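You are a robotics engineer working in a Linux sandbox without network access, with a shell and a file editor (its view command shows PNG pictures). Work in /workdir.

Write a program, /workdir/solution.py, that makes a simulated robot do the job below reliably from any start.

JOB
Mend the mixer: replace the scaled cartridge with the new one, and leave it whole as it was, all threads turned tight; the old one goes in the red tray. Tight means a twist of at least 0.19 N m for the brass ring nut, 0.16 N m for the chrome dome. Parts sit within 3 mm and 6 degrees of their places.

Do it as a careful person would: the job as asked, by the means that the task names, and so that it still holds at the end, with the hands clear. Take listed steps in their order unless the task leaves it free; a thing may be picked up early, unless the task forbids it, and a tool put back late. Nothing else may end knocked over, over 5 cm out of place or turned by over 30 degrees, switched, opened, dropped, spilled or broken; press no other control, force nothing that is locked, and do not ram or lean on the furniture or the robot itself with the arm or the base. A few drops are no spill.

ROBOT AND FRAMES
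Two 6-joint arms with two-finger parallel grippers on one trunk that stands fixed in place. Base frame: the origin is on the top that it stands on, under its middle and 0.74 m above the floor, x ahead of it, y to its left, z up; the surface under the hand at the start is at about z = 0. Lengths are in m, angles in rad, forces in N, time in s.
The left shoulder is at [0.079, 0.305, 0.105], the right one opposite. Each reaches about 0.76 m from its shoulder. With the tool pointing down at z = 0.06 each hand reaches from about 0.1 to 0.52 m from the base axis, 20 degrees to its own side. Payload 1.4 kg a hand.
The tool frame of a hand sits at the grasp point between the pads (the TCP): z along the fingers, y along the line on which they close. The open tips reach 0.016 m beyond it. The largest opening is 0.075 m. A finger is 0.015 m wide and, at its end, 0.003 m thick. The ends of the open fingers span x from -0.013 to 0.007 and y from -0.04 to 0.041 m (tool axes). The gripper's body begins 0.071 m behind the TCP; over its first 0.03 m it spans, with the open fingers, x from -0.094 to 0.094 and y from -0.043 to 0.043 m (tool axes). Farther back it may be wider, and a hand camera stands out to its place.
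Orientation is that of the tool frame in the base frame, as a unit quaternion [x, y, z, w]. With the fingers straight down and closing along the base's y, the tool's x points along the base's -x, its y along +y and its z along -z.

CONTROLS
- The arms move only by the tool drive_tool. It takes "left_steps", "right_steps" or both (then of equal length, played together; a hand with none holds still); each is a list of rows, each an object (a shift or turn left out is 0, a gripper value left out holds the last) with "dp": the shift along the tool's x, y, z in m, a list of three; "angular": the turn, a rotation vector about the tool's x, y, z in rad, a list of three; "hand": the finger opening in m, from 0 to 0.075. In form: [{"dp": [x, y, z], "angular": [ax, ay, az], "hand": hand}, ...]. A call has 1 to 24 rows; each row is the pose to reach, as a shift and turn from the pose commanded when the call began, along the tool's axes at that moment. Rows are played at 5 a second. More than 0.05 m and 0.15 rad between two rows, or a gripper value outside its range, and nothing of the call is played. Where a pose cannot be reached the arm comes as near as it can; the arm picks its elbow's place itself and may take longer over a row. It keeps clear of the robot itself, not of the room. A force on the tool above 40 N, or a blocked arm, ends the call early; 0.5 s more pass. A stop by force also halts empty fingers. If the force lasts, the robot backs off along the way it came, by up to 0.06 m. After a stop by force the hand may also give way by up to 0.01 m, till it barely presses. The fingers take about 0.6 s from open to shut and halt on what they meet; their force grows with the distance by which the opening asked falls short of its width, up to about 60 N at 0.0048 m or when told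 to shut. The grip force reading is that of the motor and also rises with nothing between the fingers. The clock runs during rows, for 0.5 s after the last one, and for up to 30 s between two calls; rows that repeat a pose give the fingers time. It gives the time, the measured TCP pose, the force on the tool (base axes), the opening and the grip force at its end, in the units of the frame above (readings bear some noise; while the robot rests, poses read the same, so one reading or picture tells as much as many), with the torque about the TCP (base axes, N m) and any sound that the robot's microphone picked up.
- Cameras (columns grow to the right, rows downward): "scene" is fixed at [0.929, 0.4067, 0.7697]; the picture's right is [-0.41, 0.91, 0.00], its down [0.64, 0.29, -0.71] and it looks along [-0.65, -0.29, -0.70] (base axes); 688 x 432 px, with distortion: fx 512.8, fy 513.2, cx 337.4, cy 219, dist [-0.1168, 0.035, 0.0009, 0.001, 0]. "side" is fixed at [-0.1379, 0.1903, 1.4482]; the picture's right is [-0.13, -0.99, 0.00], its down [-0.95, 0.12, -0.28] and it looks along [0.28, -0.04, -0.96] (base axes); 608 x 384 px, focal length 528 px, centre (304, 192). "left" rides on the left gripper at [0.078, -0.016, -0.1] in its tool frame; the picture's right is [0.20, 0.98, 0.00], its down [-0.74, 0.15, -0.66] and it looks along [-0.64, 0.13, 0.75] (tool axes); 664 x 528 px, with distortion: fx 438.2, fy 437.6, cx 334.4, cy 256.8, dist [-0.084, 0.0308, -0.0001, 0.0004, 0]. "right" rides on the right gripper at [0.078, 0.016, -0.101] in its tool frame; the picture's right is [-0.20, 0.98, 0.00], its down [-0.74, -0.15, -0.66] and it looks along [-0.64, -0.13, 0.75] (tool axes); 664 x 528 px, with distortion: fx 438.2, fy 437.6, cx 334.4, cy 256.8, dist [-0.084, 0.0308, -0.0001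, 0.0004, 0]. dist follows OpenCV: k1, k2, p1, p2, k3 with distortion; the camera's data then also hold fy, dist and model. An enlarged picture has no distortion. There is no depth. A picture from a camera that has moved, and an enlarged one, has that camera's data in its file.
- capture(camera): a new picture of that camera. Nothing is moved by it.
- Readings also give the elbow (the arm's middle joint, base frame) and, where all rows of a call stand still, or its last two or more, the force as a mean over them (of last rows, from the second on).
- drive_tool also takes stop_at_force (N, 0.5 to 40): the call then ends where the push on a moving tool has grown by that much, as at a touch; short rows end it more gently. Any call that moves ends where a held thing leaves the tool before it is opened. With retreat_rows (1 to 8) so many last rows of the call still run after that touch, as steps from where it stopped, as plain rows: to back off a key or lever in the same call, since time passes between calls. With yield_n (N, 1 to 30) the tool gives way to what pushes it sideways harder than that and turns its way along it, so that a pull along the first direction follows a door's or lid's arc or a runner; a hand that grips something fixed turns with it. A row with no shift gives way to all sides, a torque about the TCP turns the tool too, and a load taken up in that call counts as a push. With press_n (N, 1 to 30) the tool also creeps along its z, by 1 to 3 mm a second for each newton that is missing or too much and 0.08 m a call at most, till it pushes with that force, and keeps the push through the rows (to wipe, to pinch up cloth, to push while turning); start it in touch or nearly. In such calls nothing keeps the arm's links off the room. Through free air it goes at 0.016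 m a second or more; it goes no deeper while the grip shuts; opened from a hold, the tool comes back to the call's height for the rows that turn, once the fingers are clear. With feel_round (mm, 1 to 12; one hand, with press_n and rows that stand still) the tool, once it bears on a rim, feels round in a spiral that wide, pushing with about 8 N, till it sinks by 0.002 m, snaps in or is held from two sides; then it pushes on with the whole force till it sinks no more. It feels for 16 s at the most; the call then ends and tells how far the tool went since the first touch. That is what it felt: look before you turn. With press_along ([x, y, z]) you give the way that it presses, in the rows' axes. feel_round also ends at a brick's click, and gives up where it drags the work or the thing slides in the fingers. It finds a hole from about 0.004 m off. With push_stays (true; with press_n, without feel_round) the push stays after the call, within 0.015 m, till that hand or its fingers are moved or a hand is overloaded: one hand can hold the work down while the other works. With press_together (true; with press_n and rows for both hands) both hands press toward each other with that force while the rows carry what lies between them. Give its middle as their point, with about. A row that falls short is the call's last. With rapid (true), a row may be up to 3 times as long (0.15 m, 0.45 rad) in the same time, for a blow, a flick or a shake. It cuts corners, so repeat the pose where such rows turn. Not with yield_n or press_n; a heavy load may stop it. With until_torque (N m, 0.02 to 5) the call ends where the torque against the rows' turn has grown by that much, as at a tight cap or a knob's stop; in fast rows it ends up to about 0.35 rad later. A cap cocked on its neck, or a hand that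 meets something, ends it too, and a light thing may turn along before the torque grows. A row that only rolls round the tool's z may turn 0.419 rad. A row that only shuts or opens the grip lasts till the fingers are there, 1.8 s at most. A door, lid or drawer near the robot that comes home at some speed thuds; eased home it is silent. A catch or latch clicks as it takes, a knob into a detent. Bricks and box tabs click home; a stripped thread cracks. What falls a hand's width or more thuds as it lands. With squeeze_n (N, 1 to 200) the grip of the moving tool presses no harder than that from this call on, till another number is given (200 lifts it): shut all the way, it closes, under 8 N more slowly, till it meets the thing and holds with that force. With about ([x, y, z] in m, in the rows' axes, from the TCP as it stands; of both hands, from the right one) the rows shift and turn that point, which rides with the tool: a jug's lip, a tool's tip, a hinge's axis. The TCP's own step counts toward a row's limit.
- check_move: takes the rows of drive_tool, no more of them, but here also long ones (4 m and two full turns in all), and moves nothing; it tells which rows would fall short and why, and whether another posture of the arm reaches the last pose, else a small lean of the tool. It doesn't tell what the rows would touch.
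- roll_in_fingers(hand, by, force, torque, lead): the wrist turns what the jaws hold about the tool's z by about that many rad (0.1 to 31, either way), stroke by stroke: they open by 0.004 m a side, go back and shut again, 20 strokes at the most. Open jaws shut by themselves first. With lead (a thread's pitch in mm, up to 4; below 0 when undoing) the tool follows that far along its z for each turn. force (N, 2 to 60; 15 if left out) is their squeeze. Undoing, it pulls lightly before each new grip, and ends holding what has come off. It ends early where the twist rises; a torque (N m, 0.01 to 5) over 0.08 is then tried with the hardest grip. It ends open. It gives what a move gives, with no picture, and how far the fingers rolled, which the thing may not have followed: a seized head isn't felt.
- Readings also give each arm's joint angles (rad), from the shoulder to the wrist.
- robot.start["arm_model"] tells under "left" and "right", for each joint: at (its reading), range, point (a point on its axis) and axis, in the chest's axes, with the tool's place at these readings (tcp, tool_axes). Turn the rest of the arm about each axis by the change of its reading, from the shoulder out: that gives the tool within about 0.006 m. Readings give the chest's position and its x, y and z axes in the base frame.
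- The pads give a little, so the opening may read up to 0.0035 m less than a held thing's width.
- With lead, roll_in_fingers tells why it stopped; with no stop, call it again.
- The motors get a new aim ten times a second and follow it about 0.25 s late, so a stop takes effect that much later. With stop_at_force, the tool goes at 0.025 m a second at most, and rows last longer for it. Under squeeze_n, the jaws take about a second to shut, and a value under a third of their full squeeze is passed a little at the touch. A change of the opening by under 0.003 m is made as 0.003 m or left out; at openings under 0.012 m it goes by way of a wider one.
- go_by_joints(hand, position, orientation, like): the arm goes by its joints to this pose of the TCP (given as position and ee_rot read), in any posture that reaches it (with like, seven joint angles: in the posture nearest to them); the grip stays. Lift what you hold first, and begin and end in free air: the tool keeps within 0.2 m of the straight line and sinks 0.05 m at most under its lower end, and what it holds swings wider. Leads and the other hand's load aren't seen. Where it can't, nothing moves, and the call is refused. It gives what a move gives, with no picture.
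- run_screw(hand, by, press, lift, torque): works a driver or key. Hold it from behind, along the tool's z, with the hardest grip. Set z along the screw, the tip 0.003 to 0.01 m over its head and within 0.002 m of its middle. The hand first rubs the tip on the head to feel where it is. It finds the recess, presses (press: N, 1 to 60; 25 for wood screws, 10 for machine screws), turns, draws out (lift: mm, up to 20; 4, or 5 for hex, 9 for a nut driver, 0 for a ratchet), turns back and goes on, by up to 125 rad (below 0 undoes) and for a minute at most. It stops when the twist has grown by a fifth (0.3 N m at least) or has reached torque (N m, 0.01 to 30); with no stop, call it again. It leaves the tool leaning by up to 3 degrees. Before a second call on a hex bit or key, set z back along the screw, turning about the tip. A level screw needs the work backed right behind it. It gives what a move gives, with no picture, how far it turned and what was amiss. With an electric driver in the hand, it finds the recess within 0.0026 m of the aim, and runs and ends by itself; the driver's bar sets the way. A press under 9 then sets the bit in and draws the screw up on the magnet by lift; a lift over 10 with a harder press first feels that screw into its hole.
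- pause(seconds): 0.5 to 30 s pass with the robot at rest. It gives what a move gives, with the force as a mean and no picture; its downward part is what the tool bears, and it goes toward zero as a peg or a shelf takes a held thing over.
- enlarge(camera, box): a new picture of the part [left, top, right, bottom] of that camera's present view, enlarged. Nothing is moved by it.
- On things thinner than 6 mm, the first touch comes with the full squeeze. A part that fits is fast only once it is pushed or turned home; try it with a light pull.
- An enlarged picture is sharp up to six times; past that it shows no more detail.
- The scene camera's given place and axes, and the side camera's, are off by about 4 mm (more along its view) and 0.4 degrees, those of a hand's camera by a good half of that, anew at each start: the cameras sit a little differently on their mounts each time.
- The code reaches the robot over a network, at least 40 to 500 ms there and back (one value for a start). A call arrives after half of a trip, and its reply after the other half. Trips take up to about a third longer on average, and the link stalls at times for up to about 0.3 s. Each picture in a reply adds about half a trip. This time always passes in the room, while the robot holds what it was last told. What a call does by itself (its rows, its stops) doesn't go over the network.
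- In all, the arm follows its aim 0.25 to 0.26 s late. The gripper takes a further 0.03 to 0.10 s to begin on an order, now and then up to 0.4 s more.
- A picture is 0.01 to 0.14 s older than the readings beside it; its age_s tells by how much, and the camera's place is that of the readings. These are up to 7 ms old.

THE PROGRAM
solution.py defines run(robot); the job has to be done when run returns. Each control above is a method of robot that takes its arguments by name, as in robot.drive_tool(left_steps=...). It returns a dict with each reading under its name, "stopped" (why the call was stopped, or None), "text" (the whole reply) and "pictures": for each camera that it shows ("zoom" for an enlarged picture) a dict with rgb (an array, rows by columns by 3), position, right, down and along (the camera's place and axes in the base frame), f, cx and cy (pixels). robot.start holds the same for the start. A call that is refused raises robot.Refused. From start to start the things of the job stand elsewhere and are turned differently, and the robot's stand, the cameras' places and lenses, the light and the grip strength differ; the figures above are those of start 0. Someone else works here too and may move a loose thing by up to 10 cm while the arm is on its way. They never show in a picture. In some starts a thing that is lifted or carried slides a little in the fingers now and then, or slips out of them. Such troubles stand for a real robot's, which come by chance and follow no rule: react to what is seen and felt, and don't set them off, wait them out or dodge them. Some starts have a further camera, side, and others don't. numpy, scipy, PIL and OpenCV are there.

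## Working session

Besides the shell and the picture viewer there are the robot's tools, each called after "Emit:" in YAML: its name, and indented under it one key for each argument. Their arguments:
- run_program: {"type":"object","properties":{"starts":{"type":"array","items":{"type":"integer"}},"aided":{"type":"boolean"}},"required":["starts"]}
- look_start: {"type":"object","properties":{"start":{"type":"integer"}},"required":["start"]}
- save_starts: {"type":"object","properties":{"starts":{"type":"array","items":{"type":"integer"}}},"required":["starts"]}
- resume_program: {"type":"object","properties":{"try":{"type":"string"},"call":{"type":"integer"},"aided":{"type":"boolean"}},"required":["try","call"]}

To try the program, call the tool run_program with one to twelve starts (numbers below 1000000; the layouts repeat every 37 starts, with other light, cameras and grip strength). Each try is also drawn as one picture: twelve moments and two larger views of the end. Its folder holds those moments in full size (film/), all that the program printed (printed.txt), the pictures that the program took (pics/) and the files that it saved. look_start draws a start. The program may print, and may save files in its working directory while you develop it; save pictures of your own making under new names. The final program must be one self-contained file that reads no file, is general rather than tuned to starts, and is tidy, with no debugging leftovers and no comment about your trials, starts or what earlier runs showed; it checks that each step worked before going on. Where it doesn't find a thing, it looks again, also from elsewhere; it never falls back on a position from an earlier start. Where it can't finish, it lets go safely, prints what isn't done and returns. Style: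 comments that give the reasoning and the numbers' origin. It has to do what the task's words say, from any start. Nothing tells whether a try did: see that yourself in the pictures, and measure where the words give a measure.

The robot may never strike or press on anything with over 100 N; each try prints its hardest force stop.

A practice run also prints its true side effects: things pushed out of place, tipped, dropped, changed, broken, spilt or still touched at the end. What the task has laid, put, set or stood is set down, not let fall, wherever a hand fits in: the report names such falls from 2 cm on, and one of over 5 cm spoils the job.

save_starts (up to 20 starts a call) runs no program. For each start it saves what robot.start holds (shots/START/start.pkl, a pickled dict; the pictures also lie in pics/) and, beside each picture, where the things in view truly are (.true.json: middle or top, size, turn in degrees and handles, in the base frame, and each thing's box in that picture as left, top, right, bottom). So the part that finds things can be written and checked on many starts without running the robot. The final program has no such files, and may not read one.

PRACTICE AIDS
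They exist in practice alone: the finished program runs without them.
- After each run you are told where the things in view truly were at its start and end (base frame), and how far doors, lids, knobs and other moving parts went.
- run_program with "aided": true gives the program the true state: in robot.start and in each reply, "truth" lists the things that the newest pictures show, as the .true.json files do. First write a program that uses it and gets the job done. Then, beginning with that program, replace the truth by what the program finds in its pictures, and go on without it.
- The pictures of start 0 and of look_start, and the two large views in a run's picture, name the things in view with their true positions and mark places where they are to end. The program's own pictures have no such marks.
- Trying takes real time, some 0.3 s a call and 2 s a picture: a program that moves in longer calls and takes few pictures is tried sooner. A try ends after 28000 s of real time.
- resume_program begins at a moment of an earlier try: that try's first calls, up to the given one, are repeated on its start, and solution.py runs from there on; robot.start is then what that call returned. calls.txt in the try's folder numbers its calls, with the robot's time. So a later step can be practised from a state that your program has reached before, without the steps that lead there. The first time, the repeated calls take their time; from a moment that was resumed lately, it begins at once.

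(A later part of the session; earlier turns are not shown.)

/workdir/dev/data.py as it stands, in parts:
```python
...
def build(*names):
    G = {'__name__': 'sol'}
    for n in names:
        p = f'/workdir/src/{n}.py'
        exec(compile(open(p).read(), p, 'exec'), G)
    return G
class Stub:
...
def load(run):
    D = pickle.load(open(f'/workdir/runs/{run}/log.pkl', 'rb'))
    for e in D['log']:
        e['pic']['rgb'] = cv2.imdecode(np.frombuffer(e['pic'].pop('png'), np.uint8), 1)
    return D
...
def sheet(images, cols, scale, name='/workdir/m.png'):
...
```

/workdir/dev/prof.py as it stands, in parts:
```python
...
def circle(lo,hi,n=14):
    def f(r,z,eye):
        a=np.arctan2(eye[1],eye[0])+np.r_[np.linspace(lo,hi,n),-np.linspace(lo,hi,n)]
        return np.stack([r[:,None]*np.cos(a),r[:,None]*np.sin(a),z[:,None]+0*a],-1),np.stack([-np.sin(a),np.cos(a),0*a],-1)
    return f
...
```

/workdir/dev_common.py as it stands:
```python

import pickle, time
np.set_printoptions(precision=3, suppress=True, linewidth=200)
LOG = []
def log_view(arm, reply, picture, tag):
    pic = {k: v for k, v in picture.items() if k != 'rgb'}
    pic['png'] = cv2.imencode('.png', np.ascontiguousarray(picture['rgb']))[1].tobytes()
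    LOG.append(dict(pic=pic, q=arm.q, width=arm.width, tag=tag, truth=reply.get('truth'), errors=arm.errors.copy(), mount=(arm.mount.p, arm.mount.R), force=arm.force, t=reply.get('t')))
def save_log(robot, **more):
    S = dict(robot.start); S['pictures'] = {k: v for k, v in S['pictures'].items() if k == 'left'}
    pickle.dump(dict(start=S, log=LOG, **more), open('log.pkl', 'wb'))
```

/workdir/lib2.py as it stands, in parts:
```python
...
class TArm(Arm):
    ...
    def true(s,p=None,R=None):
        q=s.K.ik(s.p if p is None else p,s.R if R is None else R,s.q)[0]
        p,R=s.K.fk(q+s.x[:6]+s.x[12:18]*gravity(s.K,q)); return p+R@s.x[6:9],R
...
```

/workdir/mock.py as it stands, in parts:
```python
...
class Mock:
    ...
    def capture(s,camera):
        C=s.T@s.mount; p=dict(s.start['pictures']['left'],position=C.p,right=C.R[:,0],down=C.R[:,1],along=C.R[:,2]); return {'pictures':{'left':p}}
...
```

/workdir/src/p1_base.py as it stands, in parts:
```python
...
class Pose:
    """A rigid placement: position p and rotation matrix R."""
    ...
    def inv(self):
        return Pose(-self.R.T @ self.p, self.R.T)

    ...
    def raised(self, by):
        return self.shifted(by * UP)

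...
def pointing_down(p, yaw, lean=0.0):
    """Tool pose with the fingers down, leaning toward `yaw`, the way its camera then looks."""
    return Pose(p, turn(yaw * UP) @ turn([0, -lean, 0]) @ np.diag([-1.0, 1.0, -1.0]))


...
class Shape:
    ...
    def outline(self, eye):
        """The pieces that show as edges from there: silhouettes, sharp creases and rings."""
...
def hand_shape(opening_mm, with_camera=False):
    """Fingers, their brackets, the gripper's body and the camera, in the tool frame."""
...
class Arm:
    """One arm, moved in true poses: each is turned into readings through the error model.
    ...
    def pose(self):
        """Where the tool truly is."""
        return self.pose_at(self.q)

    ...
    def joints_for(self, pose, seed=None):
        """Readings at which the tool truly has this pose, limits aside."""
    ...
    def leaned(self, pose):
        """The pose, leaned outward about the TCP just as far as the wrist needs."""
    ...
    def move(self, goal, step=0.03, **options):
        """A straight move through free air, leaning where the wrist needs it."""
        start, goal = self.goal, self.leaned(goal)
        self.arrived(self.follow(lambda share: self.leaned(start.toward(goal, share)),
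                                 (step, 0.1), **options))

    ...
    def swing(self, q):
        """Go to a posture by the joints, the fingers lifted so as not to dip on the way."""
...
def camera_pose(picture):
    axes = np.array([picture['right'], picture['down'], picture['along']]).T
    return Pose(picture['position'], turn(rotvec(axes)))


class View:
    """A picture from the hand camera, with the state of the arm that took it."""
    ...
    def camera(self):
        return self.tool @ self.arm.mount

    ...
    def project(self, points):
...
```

View /workdir/m.png

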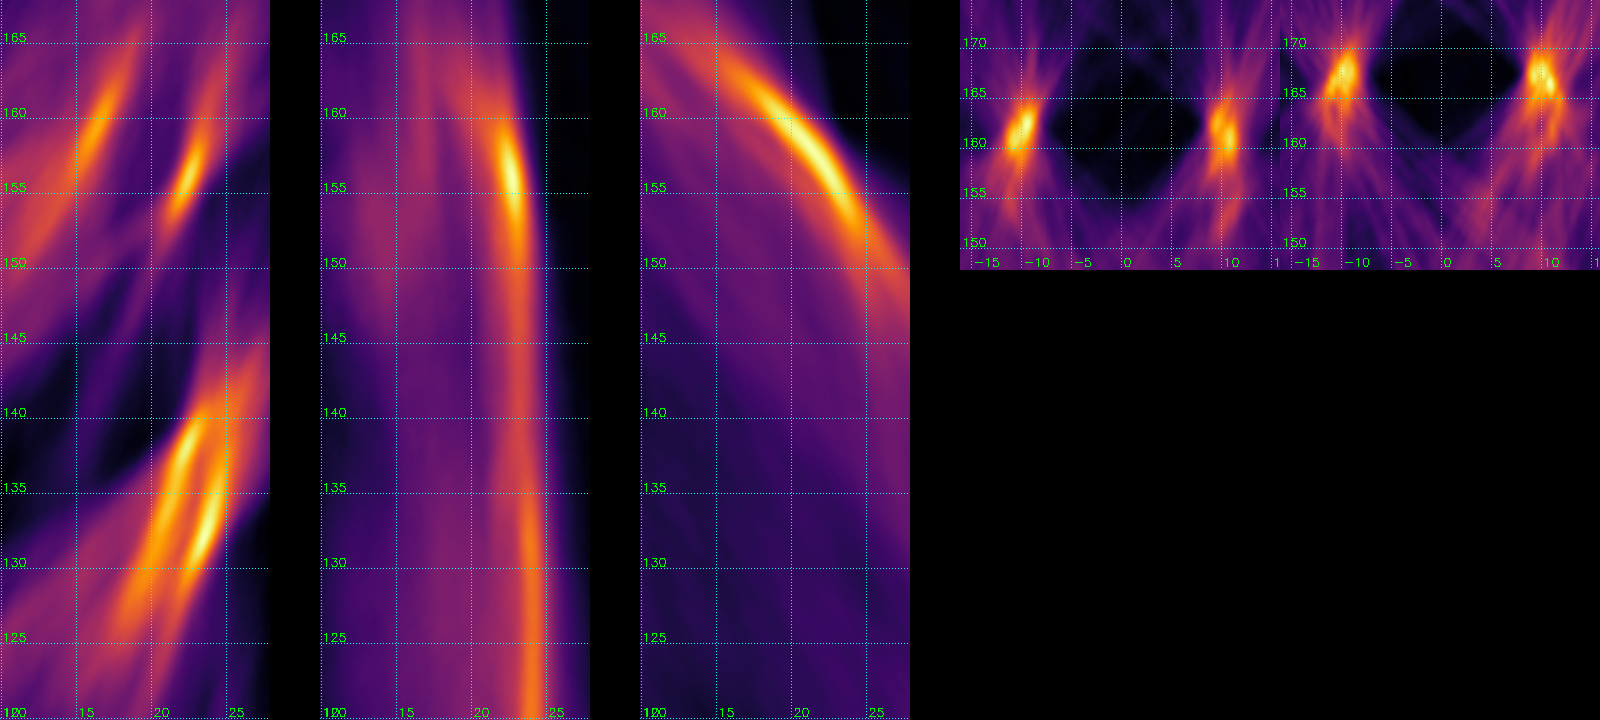

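```bash
cd /workdir && cat > c2.py <<'EOF'
def run(robot):
    L, R = Arm(robot, 'left'), Arm(robot, 'right')
    L.move(L.pose.raised(0.015)); L.move(Pose([*L.pose.p[:2], 0.23], L.pose.R))
    L.swing(L.joints_for(L.leaned(pointing_down([0.26, 0.05, 0.22], 0))))
    L.move(pointing_down([0.26, 0.05, 0.12], 0))
    R.move(pointing_down([0.28, -0.3, 0.2], 0.7, 0.3)); R.move(pointing_down([0.28, -0.22, 0.26], 1.57, 0.7))
    out = []
    for yaw, w in ((0, 0.075), (0, 0.024), (-1.57, 0.024), (-1.57, 0.075), (1.0, 0.075)):
        L.move(pointing_down([0.26, 0.05, 0.12], yaw), hand=w, rest=4)
        r = robot.capture(camera='right'); out.append(dict(pic=r['pictures']['right'], tool=(L.pose.p, L.pose.R), w=w))
    pickle.dump(out, open('hand.pkl', 'wb'))
EOF
cat src/p1_base.py src/p2_views.py dev_common.py c2.py > solution.py
python3 - <<'EOF'
import json,glob
for s in (3,6,7,9,16,18,21,30,36):
    for f in sorted(glob.glob(f'/workdir/shots/{s}/pics/*.true.json')):
        T=json.load(open(f)); T=T if isinstance(T,list) else T.get('things',T)
        t=[t for t in T if t['name']=='new cartridge']
        if t: print(s,{k:v for k,v in t[0].items() if k not in('name','box')}); break
EOF
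```

```text
3 {'centre': [0.137, 0.23, 0.017], 'size': [0.035, 0.037, 0.073], 'yaw': 85.0, 'tilt': 90, 'foot_top_z': [-0.008, 0.041]}
6 {'centre': [0.133, 0.405, 0.017], 'size': [0.035, 0.037, 0.073], 'yaw': -86.0, 'tilt': 90, 'foot_top_z': [-0.003, 0.038]}
7 {'centre': [0.131, 0.443, 0.018], 'size': [0.035, 0.037, 0.073], 'yaw': -85.0, 'tilt': 90, 'foot_top_z': [-0.007, 0.043]}
9 {'centre': [0.14, 0.453, 0.018], 'size': [0.035, 0.037, 0.073], 'yaw': -87.0, 'tilt': 90, 'foot_top_z': [-0.007, 0.043]}
16 {'centre': [0.131, 0.407, 0.018], 'size': [0.035, 0.037, 0.073], 'yaw': -91.0, 'tilt': 90, 'foot_top_z': [-0.007, 0.043]}
18 {'centre': [0.133, 0.26, 0.017], 'size': [0.035, 0.037, 0.073], 'yaw': -95.0, 'tilt': 90, 'foot_top_z': [-0.003, 0.038]}
21 {'centre': [0.14, 0.441, 0.018], 'size': [0.035, 0.037, 0.073], 'yaw': -91.0, 'tilt': 90, 'foot_top_z': [-0.007, 0.043]}
30 {'centre': [0.14, 0.385, 0.016], 'size': [0.035, 0.037, 0.073], 'yaw': 87.0, 'tilt': 90, 'foot_top_z': [-0.009, 0.042]}
36 {'centre': [0.136, 0.451, 0.018], 'size': [0.035, 0.037, 0.073], 'yaw': -90.0, 'tilt': 90, 'foot_top_z': [-0.003, 0.04]}
```

Emit:
run_program:
  starts: [7]
  aided: true

```text
start 7: the program ran to its end; ended at 33 s after 17 calls; force stops 0; side effects: none; picture: runs/025_start7/film.png
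truly, at the start (base frame, m): new cartridge middle [0.131, 0.443, 0.018], turned -85.0 degrees; chrome dome middle [0.382, 0.247, 0.126], turned 161.0 degrees; tap lever middle [0.348, 0.259, 0.152], turned 161.0 degrees; scrap top [0.36, 0.445, 0.014], turned -90.0 degrees; red tray middle [0.36, 0.445, 0.023], turned -90.0 degrees; basin mixer middle [0.365, 0.253, 0.064], turned 161.0 degrees; tap board middle [0.32, 0.22, 0.005], turned -90.0 degrees; basin mixer leaflet middle [0.613, -0.133, 0.133], turned -91.0 degrees; yellow t-shirt middle [0.49, 0.632, 0.022], its own corners (two of the hem, then the upper outer ends) [[0.513, 0.581, 0.003], [0.484, 0.636, 0.002], [0.552, 0.664, 0.001], [0.375, 0.588, 0.002]], the middle of its top edge [0.455, 0.677, 0.002], 22% lying open; iron middle [0.741, -0.52, 0.196], turned -90.0 degrees
truly, at the end (base frame, m): new cartridge middle [0.131, 0.443, 0.018], turned -85.0 degrees; chrome dome middle [0.382, 0.247, 0.126], turned 161.0 degrees; tap lever middle [0.348, 0.259, 0.152], turned 161.0 degrees; scrap top [0.36, 0.445, 0.014], turned -90.0 degrees; tap board middle [0.32, 0.22, 0.005], turned -90.0 degrees; basin mixer middle [0.365, 0.253, 0.064], turned 161.0 degrees; basin mixer leaflet middle [0.613, -0.133, 0.133], turned -91.0 degrees; red tray middle [0.36, 0.445, 0.023], turned -90.0 degrees
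```

```bash
cd /workdir/dev && cat > b4.py <<'EOF'
from data import *
G=build('p1_base','p2_views','p3_calib','p4_parts'); globals().update({k:v for k,v in G.items() if k!='__name__'})
D=pickle.load(open('../runs/025_start7/hand.pkl','rb')); S=pickle.load(open('../shots/7/start.pkl','rb'))
arm=Arm(Stub(S),'right'); ims=[]
for d in D[:4]:
    v=View(d['pic'],arm); v.tool=camera_pose(d['pic'])@arm.mount.inv()
    sh=hand_shape(round(d['w']*1e3),True); T=Pose(*d['tool'])
    im=np.clip((v.rgb/255.)**0.55*255,0,255).astype(np.uint8); im=cv2.resize(im,None,fx=2,fy=2,interpolation=cv2.INTER_CUBIC)
    P,_=sh.outline(T.inv()(v.camera.p))
    for u in v.project(T(P))*2: cv2.circle(im,(int(u[0]*16),int(u[1]*16)),10,(255,0,255),-1,cv2.LINE_AA,4)
    ims.append(im[:800,250:1100])
sheet(ims,2,1)
EOF
python3 b4.py
```

```text
(no output)
```

View /workdir/m.png

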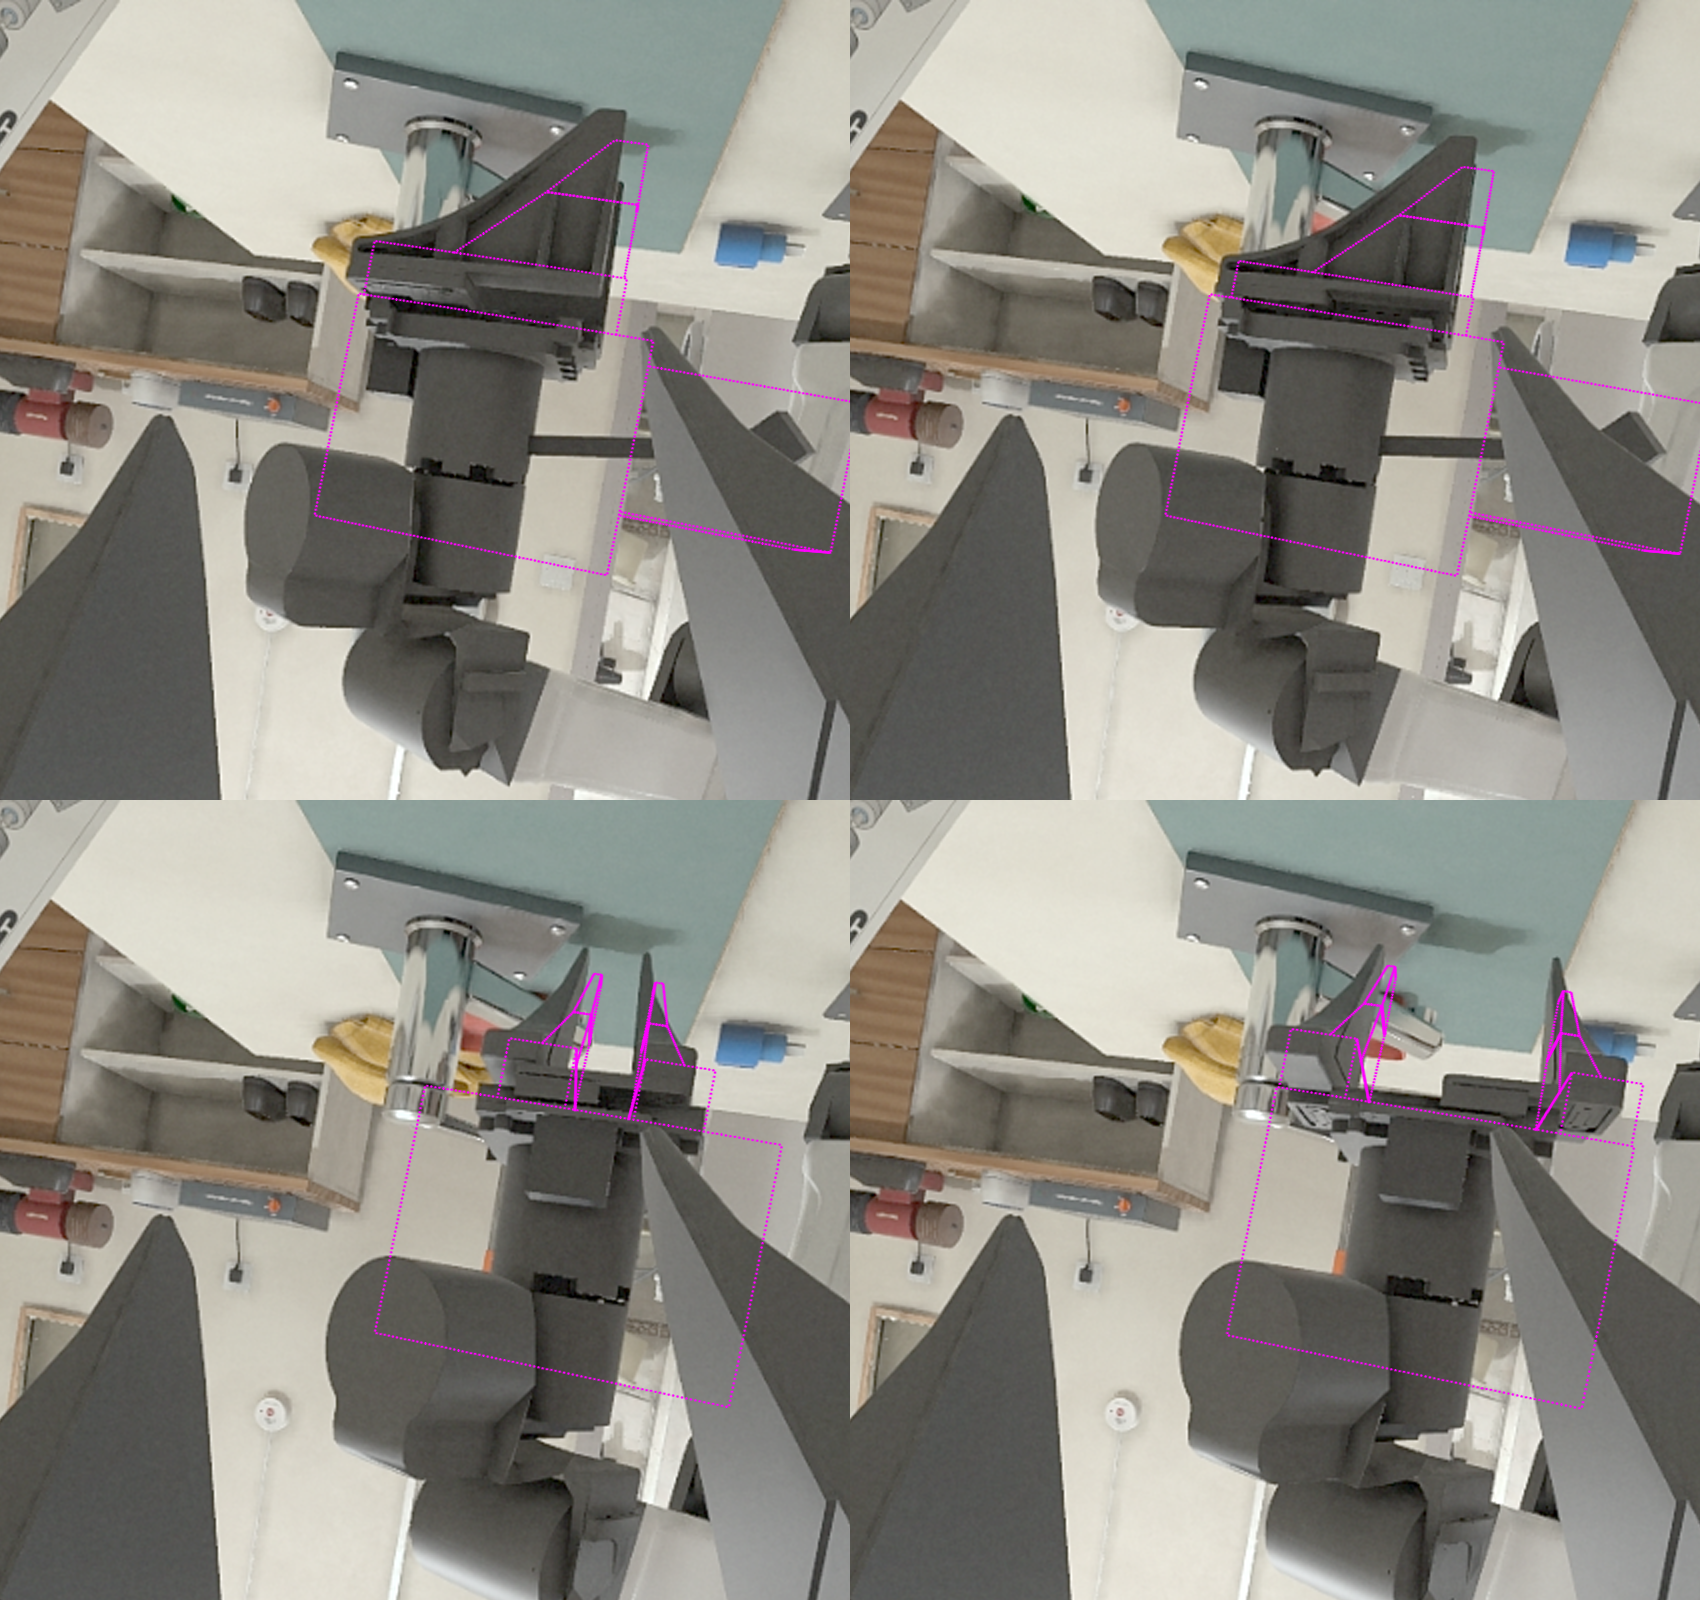

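```bash
cd /workdir && ls -la . src dev && wc -l src/*.py && cat src/p1_base.py
```

```text
.:
total 3336
drwxr-xr-x  9 agent agent    4096 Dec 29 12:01 .
drwxr-xr-x 22 root  root     4096 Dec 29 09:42 ..
-rw-r--r--  1 agent agent    2309 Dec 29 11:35 c1.py
-rw-r--r--  1 agent agent     719 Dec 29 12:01 c2.py
drwxr-xr-x  2 agent agent    4096 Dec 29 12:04 dev
-rw-r--r--  1 agent agent     666 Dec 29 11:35 dev_common.py
-rw-r--r--  1 agent agent    4896 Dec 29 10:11 lib1.py
-rw-r--r--  1 agent agent    5328 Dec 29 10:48 lib2.py
-rw-r--r--  1 agent agent 3276975 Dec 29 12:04 m.png
-rw-r--r--  1 agent agent     721 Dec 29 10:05 mk.py
-rw-r--r--  1 agent agent    1622 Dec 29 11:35 mock.py
-rw-r--r--  1 agent agent     660 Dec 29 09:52 mont.py
drwxr-xr-x  2 agent agent    4096 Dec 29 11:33 old
drwxr-xr-x  2 agent agent    4096 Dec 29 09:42 pics
drwxr-xr-x 35 agent agent    4096 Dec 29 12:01 runs
drwxr-xr-x 39 agent agent    4096 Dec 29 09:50 shots
-rw-r--r--  1 agent agent   31056 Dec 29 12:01 solution.py
drwxr-xr-x  2 agent agent    4096 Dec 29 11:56 src
drwxr-xr-x  3 agent agent    4096 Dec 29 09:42 start0
-rw-r--r--  1 agent agent     907 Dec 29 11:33 t1.py
-rw-r--r--  1 agent agent     438 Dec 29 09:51 tab.py
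-rw-r--r--  1 agent agent    2113 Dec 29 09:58 vis.py
-rw-r--r--  1 agent agent     540 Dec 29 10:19 x12.pkl
-rw-r--r--  1 agent agent     574 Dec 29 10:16 x13.pkl
-rw-r--r--  1 agent agent     574 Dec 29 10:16 x14.pkl

dev:
total 532
drwxr-xr-x 2 agent agent   4096 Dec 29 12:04 .
drwxr-xr-x 9 agent agent   4096 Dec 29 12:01 ..
-rw-r--r-- 1 agent agent    202 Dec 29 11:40 a1.py
-rw-r--r-- 1 agent agent   2949 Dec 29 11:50 a10.py
-rw-r--r-- 1 agent agent    725 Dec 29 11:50 a11.py
-rw-r--r-- 1 agent agent   3780 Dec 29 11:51 a12.py
-rw-r--r-- 1 agent agent   4248 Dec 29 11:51 a13.py
-rw-r--r-- 1 agent agent    406 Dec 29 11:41 a2.py
-rw-r--r-- 1 agent agent    633 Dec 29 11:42 a3.py
-rw-r--r-- 1 agent agent    779 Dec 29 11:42 a4.py
-rw-r--r-- 1 agent agent    507 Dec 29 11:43 a5.py
-rw-r--r-- 1 agent agent   2928 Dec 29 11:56 a6.py
-rw-r--r-- 1 agent agent    675 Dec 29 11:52 a7.py
-rw-r--r-- 1 agent agent    876 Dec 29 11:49 a8.py
-rw-r--r-- 1 agent agent   2637 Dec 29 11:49 a9.py
-rw-r--r-- 1 agent agent    436 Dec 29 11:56 b1.py
-rw-r--r-- 1 agent agent    849 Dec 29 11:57 b2.py
-rw-r--r-- 1 agent agent    286 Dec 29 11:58 b2m.txt
-rw-r--r-- 1 agent agent    856 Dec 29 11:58 b3.py
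-rw-r--r-- 1 agent agent    744 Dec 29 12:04 b4.py
-rw-r--r-- 1 agent agent   1284 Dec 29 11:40 data.py
-rw-r--r-- 1 agent agent   1846 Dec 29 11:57 dims.py
-rw-r--r-- 1 agent agent 382238 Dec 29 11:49 lin.pkl
-rw-r--r-- 1 agent agent   2195 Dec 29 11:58 prof.py
-rw-r--r-- 1 agent agent   1935 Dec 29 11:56 shapes.py
-rw-r--r-- 1 agent agent  53376 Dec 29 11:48 slack.npy

src:
total 60
drwxr-xr-x 2 agent agent  4096 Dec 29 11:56 .
drwxr-xr-x 9 agent agent  4096 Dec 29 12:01 ..
-rw-r--r-- 1 agent agent 27435 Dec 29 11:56 p1_base.py
-rw-r--r-- 1 agent agent  2236 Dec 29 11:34 p2_views.py
-rw-r--r-- 1 agent agent  8667 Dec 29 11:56 p3_calib.py
-rw-r--r-- 1 agent agent  4340 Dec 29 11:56 p4_parts.py
  612 src/p1_base.py
   55 src/p2_views.py
  162 src/p3_calib.py
   85 src/p4_parts.py
  914 total
"""Mend the mixer: swap its scaled cartridge for the new one and put it together again.

The left hand does all the work, guided by its own camera.  The joint readings are some
degrees off, so the arm is first calibrated against the board and the mixer's base plate.
After that each part is measured in a picture right before it is gripped, and once more in
the fingers before it is fitted.  Lengths are in m, angles in rad, unless said otherwise.
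"""
import copy
import math
from functools import cached_property, lru_cache

import cv2
import numpy as np
from scipy.spatial import ConvexHull
from scipy.spatial.transform import Rotation

MM = 1e-3
UP = np.array([0.0, 0.0, 1.0])


class GiveUp(Exception):
    """The job cannot go on."""


# ---------------------------------------------------------------------------- geometry

def unit(v):
    v = np.asarray(v, float)
    return v / (np.linalg.norm(v, axis=-1, keepdims=True) + 1e-12)


def wrap(angle, period=2 * math.pi):
    return (angle + period / 2) % period - period / 2


def turn(vector):
    """Rotation matrix of a rotation vector."""
    return cv2.Rodrigues(np.asarray(vector, float))[0]


def rotvec(matrix):
    return Rotation.from_matrix(matrix).as_rotvec()


def heading(yaw):
    return np.array([math.cos(yaw), math.sin(yaw), 0.0])


def gap(a, b):
    """Distance between two points, seen from above."""
    return math.hypot(a[0] - b[0], a[1] - b[1])


class Pose:
    """A rigid placement: position p and rotation matrix R."""

    def __init__(self, p=(0, 0, 0), R=None):
        self.p = np.array(p, float)
        self.R = np.eye(3) if R is None else np.array(R, float)

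    def __matmul__(self, other):
        return Pose(self.p + self.R @ other.p, self.R @ other.R)

    def __call__(self, points):
        return np.asarray(points, float) @ self.R.T + self.p

    def inv(self):
        return Pose(-self.R.T @ self.p, self.R.T)

    def shifted(self, by):
        return Pose(self.p + by, self.R)

    def raised(self, by):
        return self.shifted(by * UP)

    def turned(self, vector, about=None):
        """Turned by a rotation vector about a point (its own origin if none is given)."""
        about = self.p if about is None else about
        R = turn(vector)
        return Pose(about + R @ (self.p - about), R @ self.R)

    def toward(self, other, share):
        return Pose(self.p + share * (other.p - self.p),
                    turn(share * rotvec(other.R @ self.R.T)) @ self.R)

    def offset(self, other):
        """Distance and angle to another pose."""
        return np.linalg.norm(other.p - self.p), np.linalg.norm(rotvec(other.R @ self.R.T))

    @property
    def yaw(self):
        return math.atan2(self.R[1, 0], self.R[0, 0])

    @property
    def tilt(self):
        return math.acos(np.clip(self.R[2, 2], -1, 1))


def standing(p, yaw=0.0):
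    return Pose(p, turn(yaw * UP))


def pointing_down(p, yaw, lean=0.0):
    """Tool pose with the fingers down, leaning toward `yaw`, the way its camera then looks."""
    return Pose(p, turn(yaw * UP) @ turn([0, -lean, 0]) @ np.diag([-1.0, 1.0, -1.0]))


def box(x, y, z):
    """Corners of the box with these ranges."""
    return np.array([(a, b, c) for a in x for b in y for c in z], float)


def grid(*ranges):
    """All combinations of the values in these ranges, one a row."""
    return np.stack(np.meshgrid(*ranges, indexing='ij'), -1).reshape(-1, len(ranges))


def lathe(*profile, sides=48):
    """Points of a body of revolution, from (radius, height) pairs."""
    angles = np.arange(sides) * 2 * math.pi / sides
    return np.array([(r * math.cos(a), r * math.sin(a), z) for r, z in profile for a in angles])


def along_lines(corners, step, closed=False):
    """Points spaced along a chain of straight lines, and their tangents."""
    corners = np.array(corners, float)
    points, tangents = [], []
    for a, b in zip(corners, np.roll(corners, -1, 0) if closed else corners[1:]):
        count = math.ceil(np.linalg.norm(b - a) / step)
        points.append(a + np.outer((np.arange(count) + 0.5) / count, b - a))
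        tangents.append(np.tile((b - a) / count, (count, 1)))
    return np.concatenate(points), np.concatenate(tangents)


class Solid:
    """Convex hull of some points, for tests of what hides or touches what."""

    def __init__(self, points):
        self.hull = ConvexHull(points)
        planes = np.unique(np.round(self.hull.equations, 5), axis=0)
        self.normals, self.levels = planes[:, :3], planes[:, 3]

    def edges(self):
        """Each edge's two ends, and the normals of the two faces that meet in it."""
        hull = self.hull
        for face, neighbours in enumerate(hull.neighbors):
            for k, other in enumerate(neighbours):
                normals = hull.equations[[face, other], :3]
                if other > face and normals[0] @ normals[1] < 0.9999:
                    yield hull.points[np.delete(hull.simplices[face], k)], normals

    def distance(self, points):
        """A lower bound of each point's distance; negative inside."""
        return (points @ self.normals.T + self.levels).max(1)

    def hides(self, eye, points, grown=0.0):
        """Which lines of sight pass through the solid, grown by that much all round."""
        outside = self.normals @ eye + self.levels - grown
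        rate = (points - eye) @ self.normals.T
        with np.errstate(divide='ignore', invalid='ignore'):
            crossing = -outside / rate
        enter = np.where(rate < 0, crossing, 0.0).max(1)
        leave = np.where(rate >= 0, crossing, 1.0).min(1)
        return np.maximum(enter, 0.0) < np.minimum(leave, 1.0)


class Shape:
    """A rigid thing made of convex solids, with level rings marked on it.  Given in mm."""

    def __init__(self, *solids, rings=()):
        self.solids = [Solid(np.array(points) * MM) for points in solids]
        self.rings = [np.array(ring) * MM for ring in rings]
        self.corners = np.concatenate([s.hull.points[s.hull.vertices] for s in self.solids])

    @cached_property
    def edges(self):
        """Short pieces of all edges: middle, vector, and the normals to both sides."""
        lines = [(*along_lines(ends, 1.5 * MM), normals)
                 for solid in self.solids for ends, normals in solid.edges()]
        lines += [(*along_lines(ring, 1.5 * MM, True), np.array([UP, UP])) for ring in self.rings]
        return (np.concatenate([points for points, _, _ in lines]),
                np.concatenate([vectors for _, vectors, _ in lines]),
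                np.concatenate([np.tile(normals, (len(points), 1, 1)) for points, _, normals in lines]))

    @cached_property
    def probes(self):
        """Points some 6 mm apart along the edges, for tests of clearance."""
        points = np.r_[self.corners, self.edges[0]]
        return points[np.unique(np.round(points / (6 * MM)), axis=0, return_index=True)[1]]

    def hides(self, eye, points, grown=0.0):
        return np.any([solid.hides(eye, points, grown) for solid in self.solids], 0)

    def distance(self, points):
        return min(solid.distance(points).min() for solid in self.solids)

    def outline(self, eye):
        """The pieces that show as edges from there: silhouettes, sharp creases and rings."""
        points, vectors, normals = self.edges
        facing = np.einsum('nik,nk->ni', normals, eye - points) > 0
        bend = (normals[:, 0] * normals[:, 1]).sum(1)
        shown = (facing[:, 0] != facing[:, 1]) | (facing[:, 0] & ((bend < 0.8) | (bend == 1)))
        shown[shown] = ~self.hides(eye, points[shown], -0.15 * MM)
        return points[shown], vectors[shown]


# ---------------------------------------------------------------------------- the arm

TIP = 16.5 * MM     # how far the finger tips reach past the TCP
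OPEN = 0.075

# One finger, in mm and tool axes, y counted outward from its pad.  Traced in the hand
# camera's pictures: the outer front edge, and the pad's tip and slanting back edge.
FINGER_OUTER = np.array([(6.4, 3.4, 13.1), (6.8, 7.7, -12.8), (6.9, 23.2, -50.2)]) * MM
FINGER_INNER = np.array([(6.2, 0.0, 13.8), (-7.1, 0.0, 13.9), (-50.0, 2.2, -36.5)]) * MM


@lru_cache(maxsize=None)
def hand_shape(opening_mm, with_camera=False):
    """Fingers, their brackets, the gripper's body and the camera, in the tool frame."""
    waist = [(7, 0, -13), (7, 7.7, -13), (-30, 0, -13), (-30, 7.7, -13)]
    end = waist + box((-7, 6.5), (0, 3.4), (14,)).tolist()
    root = waist + box((-62, 7), (1, 23), (-50,)).tolist()
    bracket = box((-92, 8), (0, 24), (-75, -48))
    solids = [(np.array(piece) + [0, opening_mm / 2, 0]) * [1, side, 1]
              for side in (-1, 1) for piece in (end, root, bracket)]
    solids.append(box((-94, 22), (-62, 62), (-160, -70)))
    if with_camera:
        solids.append(box((20, 105), (-43, 12), (-135, -76)))
    return Shape(*solids)


class Kinematics:
    """Forward and inverse kinematics of the six moving joints, from the robot's arm model."""

    def __init__(self, start, side):
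        model = start['arm_model'][side]
        chest = Pose(start['chest position'], np.array(start['chest axes']).T)
        self.moving = [i for i, (low, high) in enumerate(model['range']) if high > low]
        self.home = np.array(model['at'])[self.moving]
        self.limits = np.array(model['range'])[self.moving]
        self.points = chest(np.array(model['point'])[self.moving])
        self.axes = unit(np.array(model['axis'])[self.moving] @ chest.R.T)
        self.tool = chest @ Pose(model['tcp'], turn(rotvec(np.array(model['tool_axes']).T)))

    def forward(self, q):
        """Tool pose, and a point and the direction of each joint's axis."""
        R, shift = np.eye(3), np.zeros(3)
        points, axes = np.empty((6, 3)), np.empty((6, 3))
        for i in range(6):
            points[i], axes[i] = R @ self.points[i] + shift, R @ self.axes[i]
            R = R @ turn(self.axes[i] * (q[i] - self.home[i]))
            shift = points[i] - R @ self.points[i]
        return Pose(shift, R) @ self.tool, points, axes

    def inverse(self, goal, seed):
        """Joint angles near the seed that give this pose, limits aside; None if there are none."""
        q = np.array(seed, float)
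        for _ in range(30):
            pose, points, axes = self.forward(q)
            error = np.r_[goal.p - pose.p, rotvec(goal.R @ pose.R.T)]
            if np.abs(error).max() < 1e-5:
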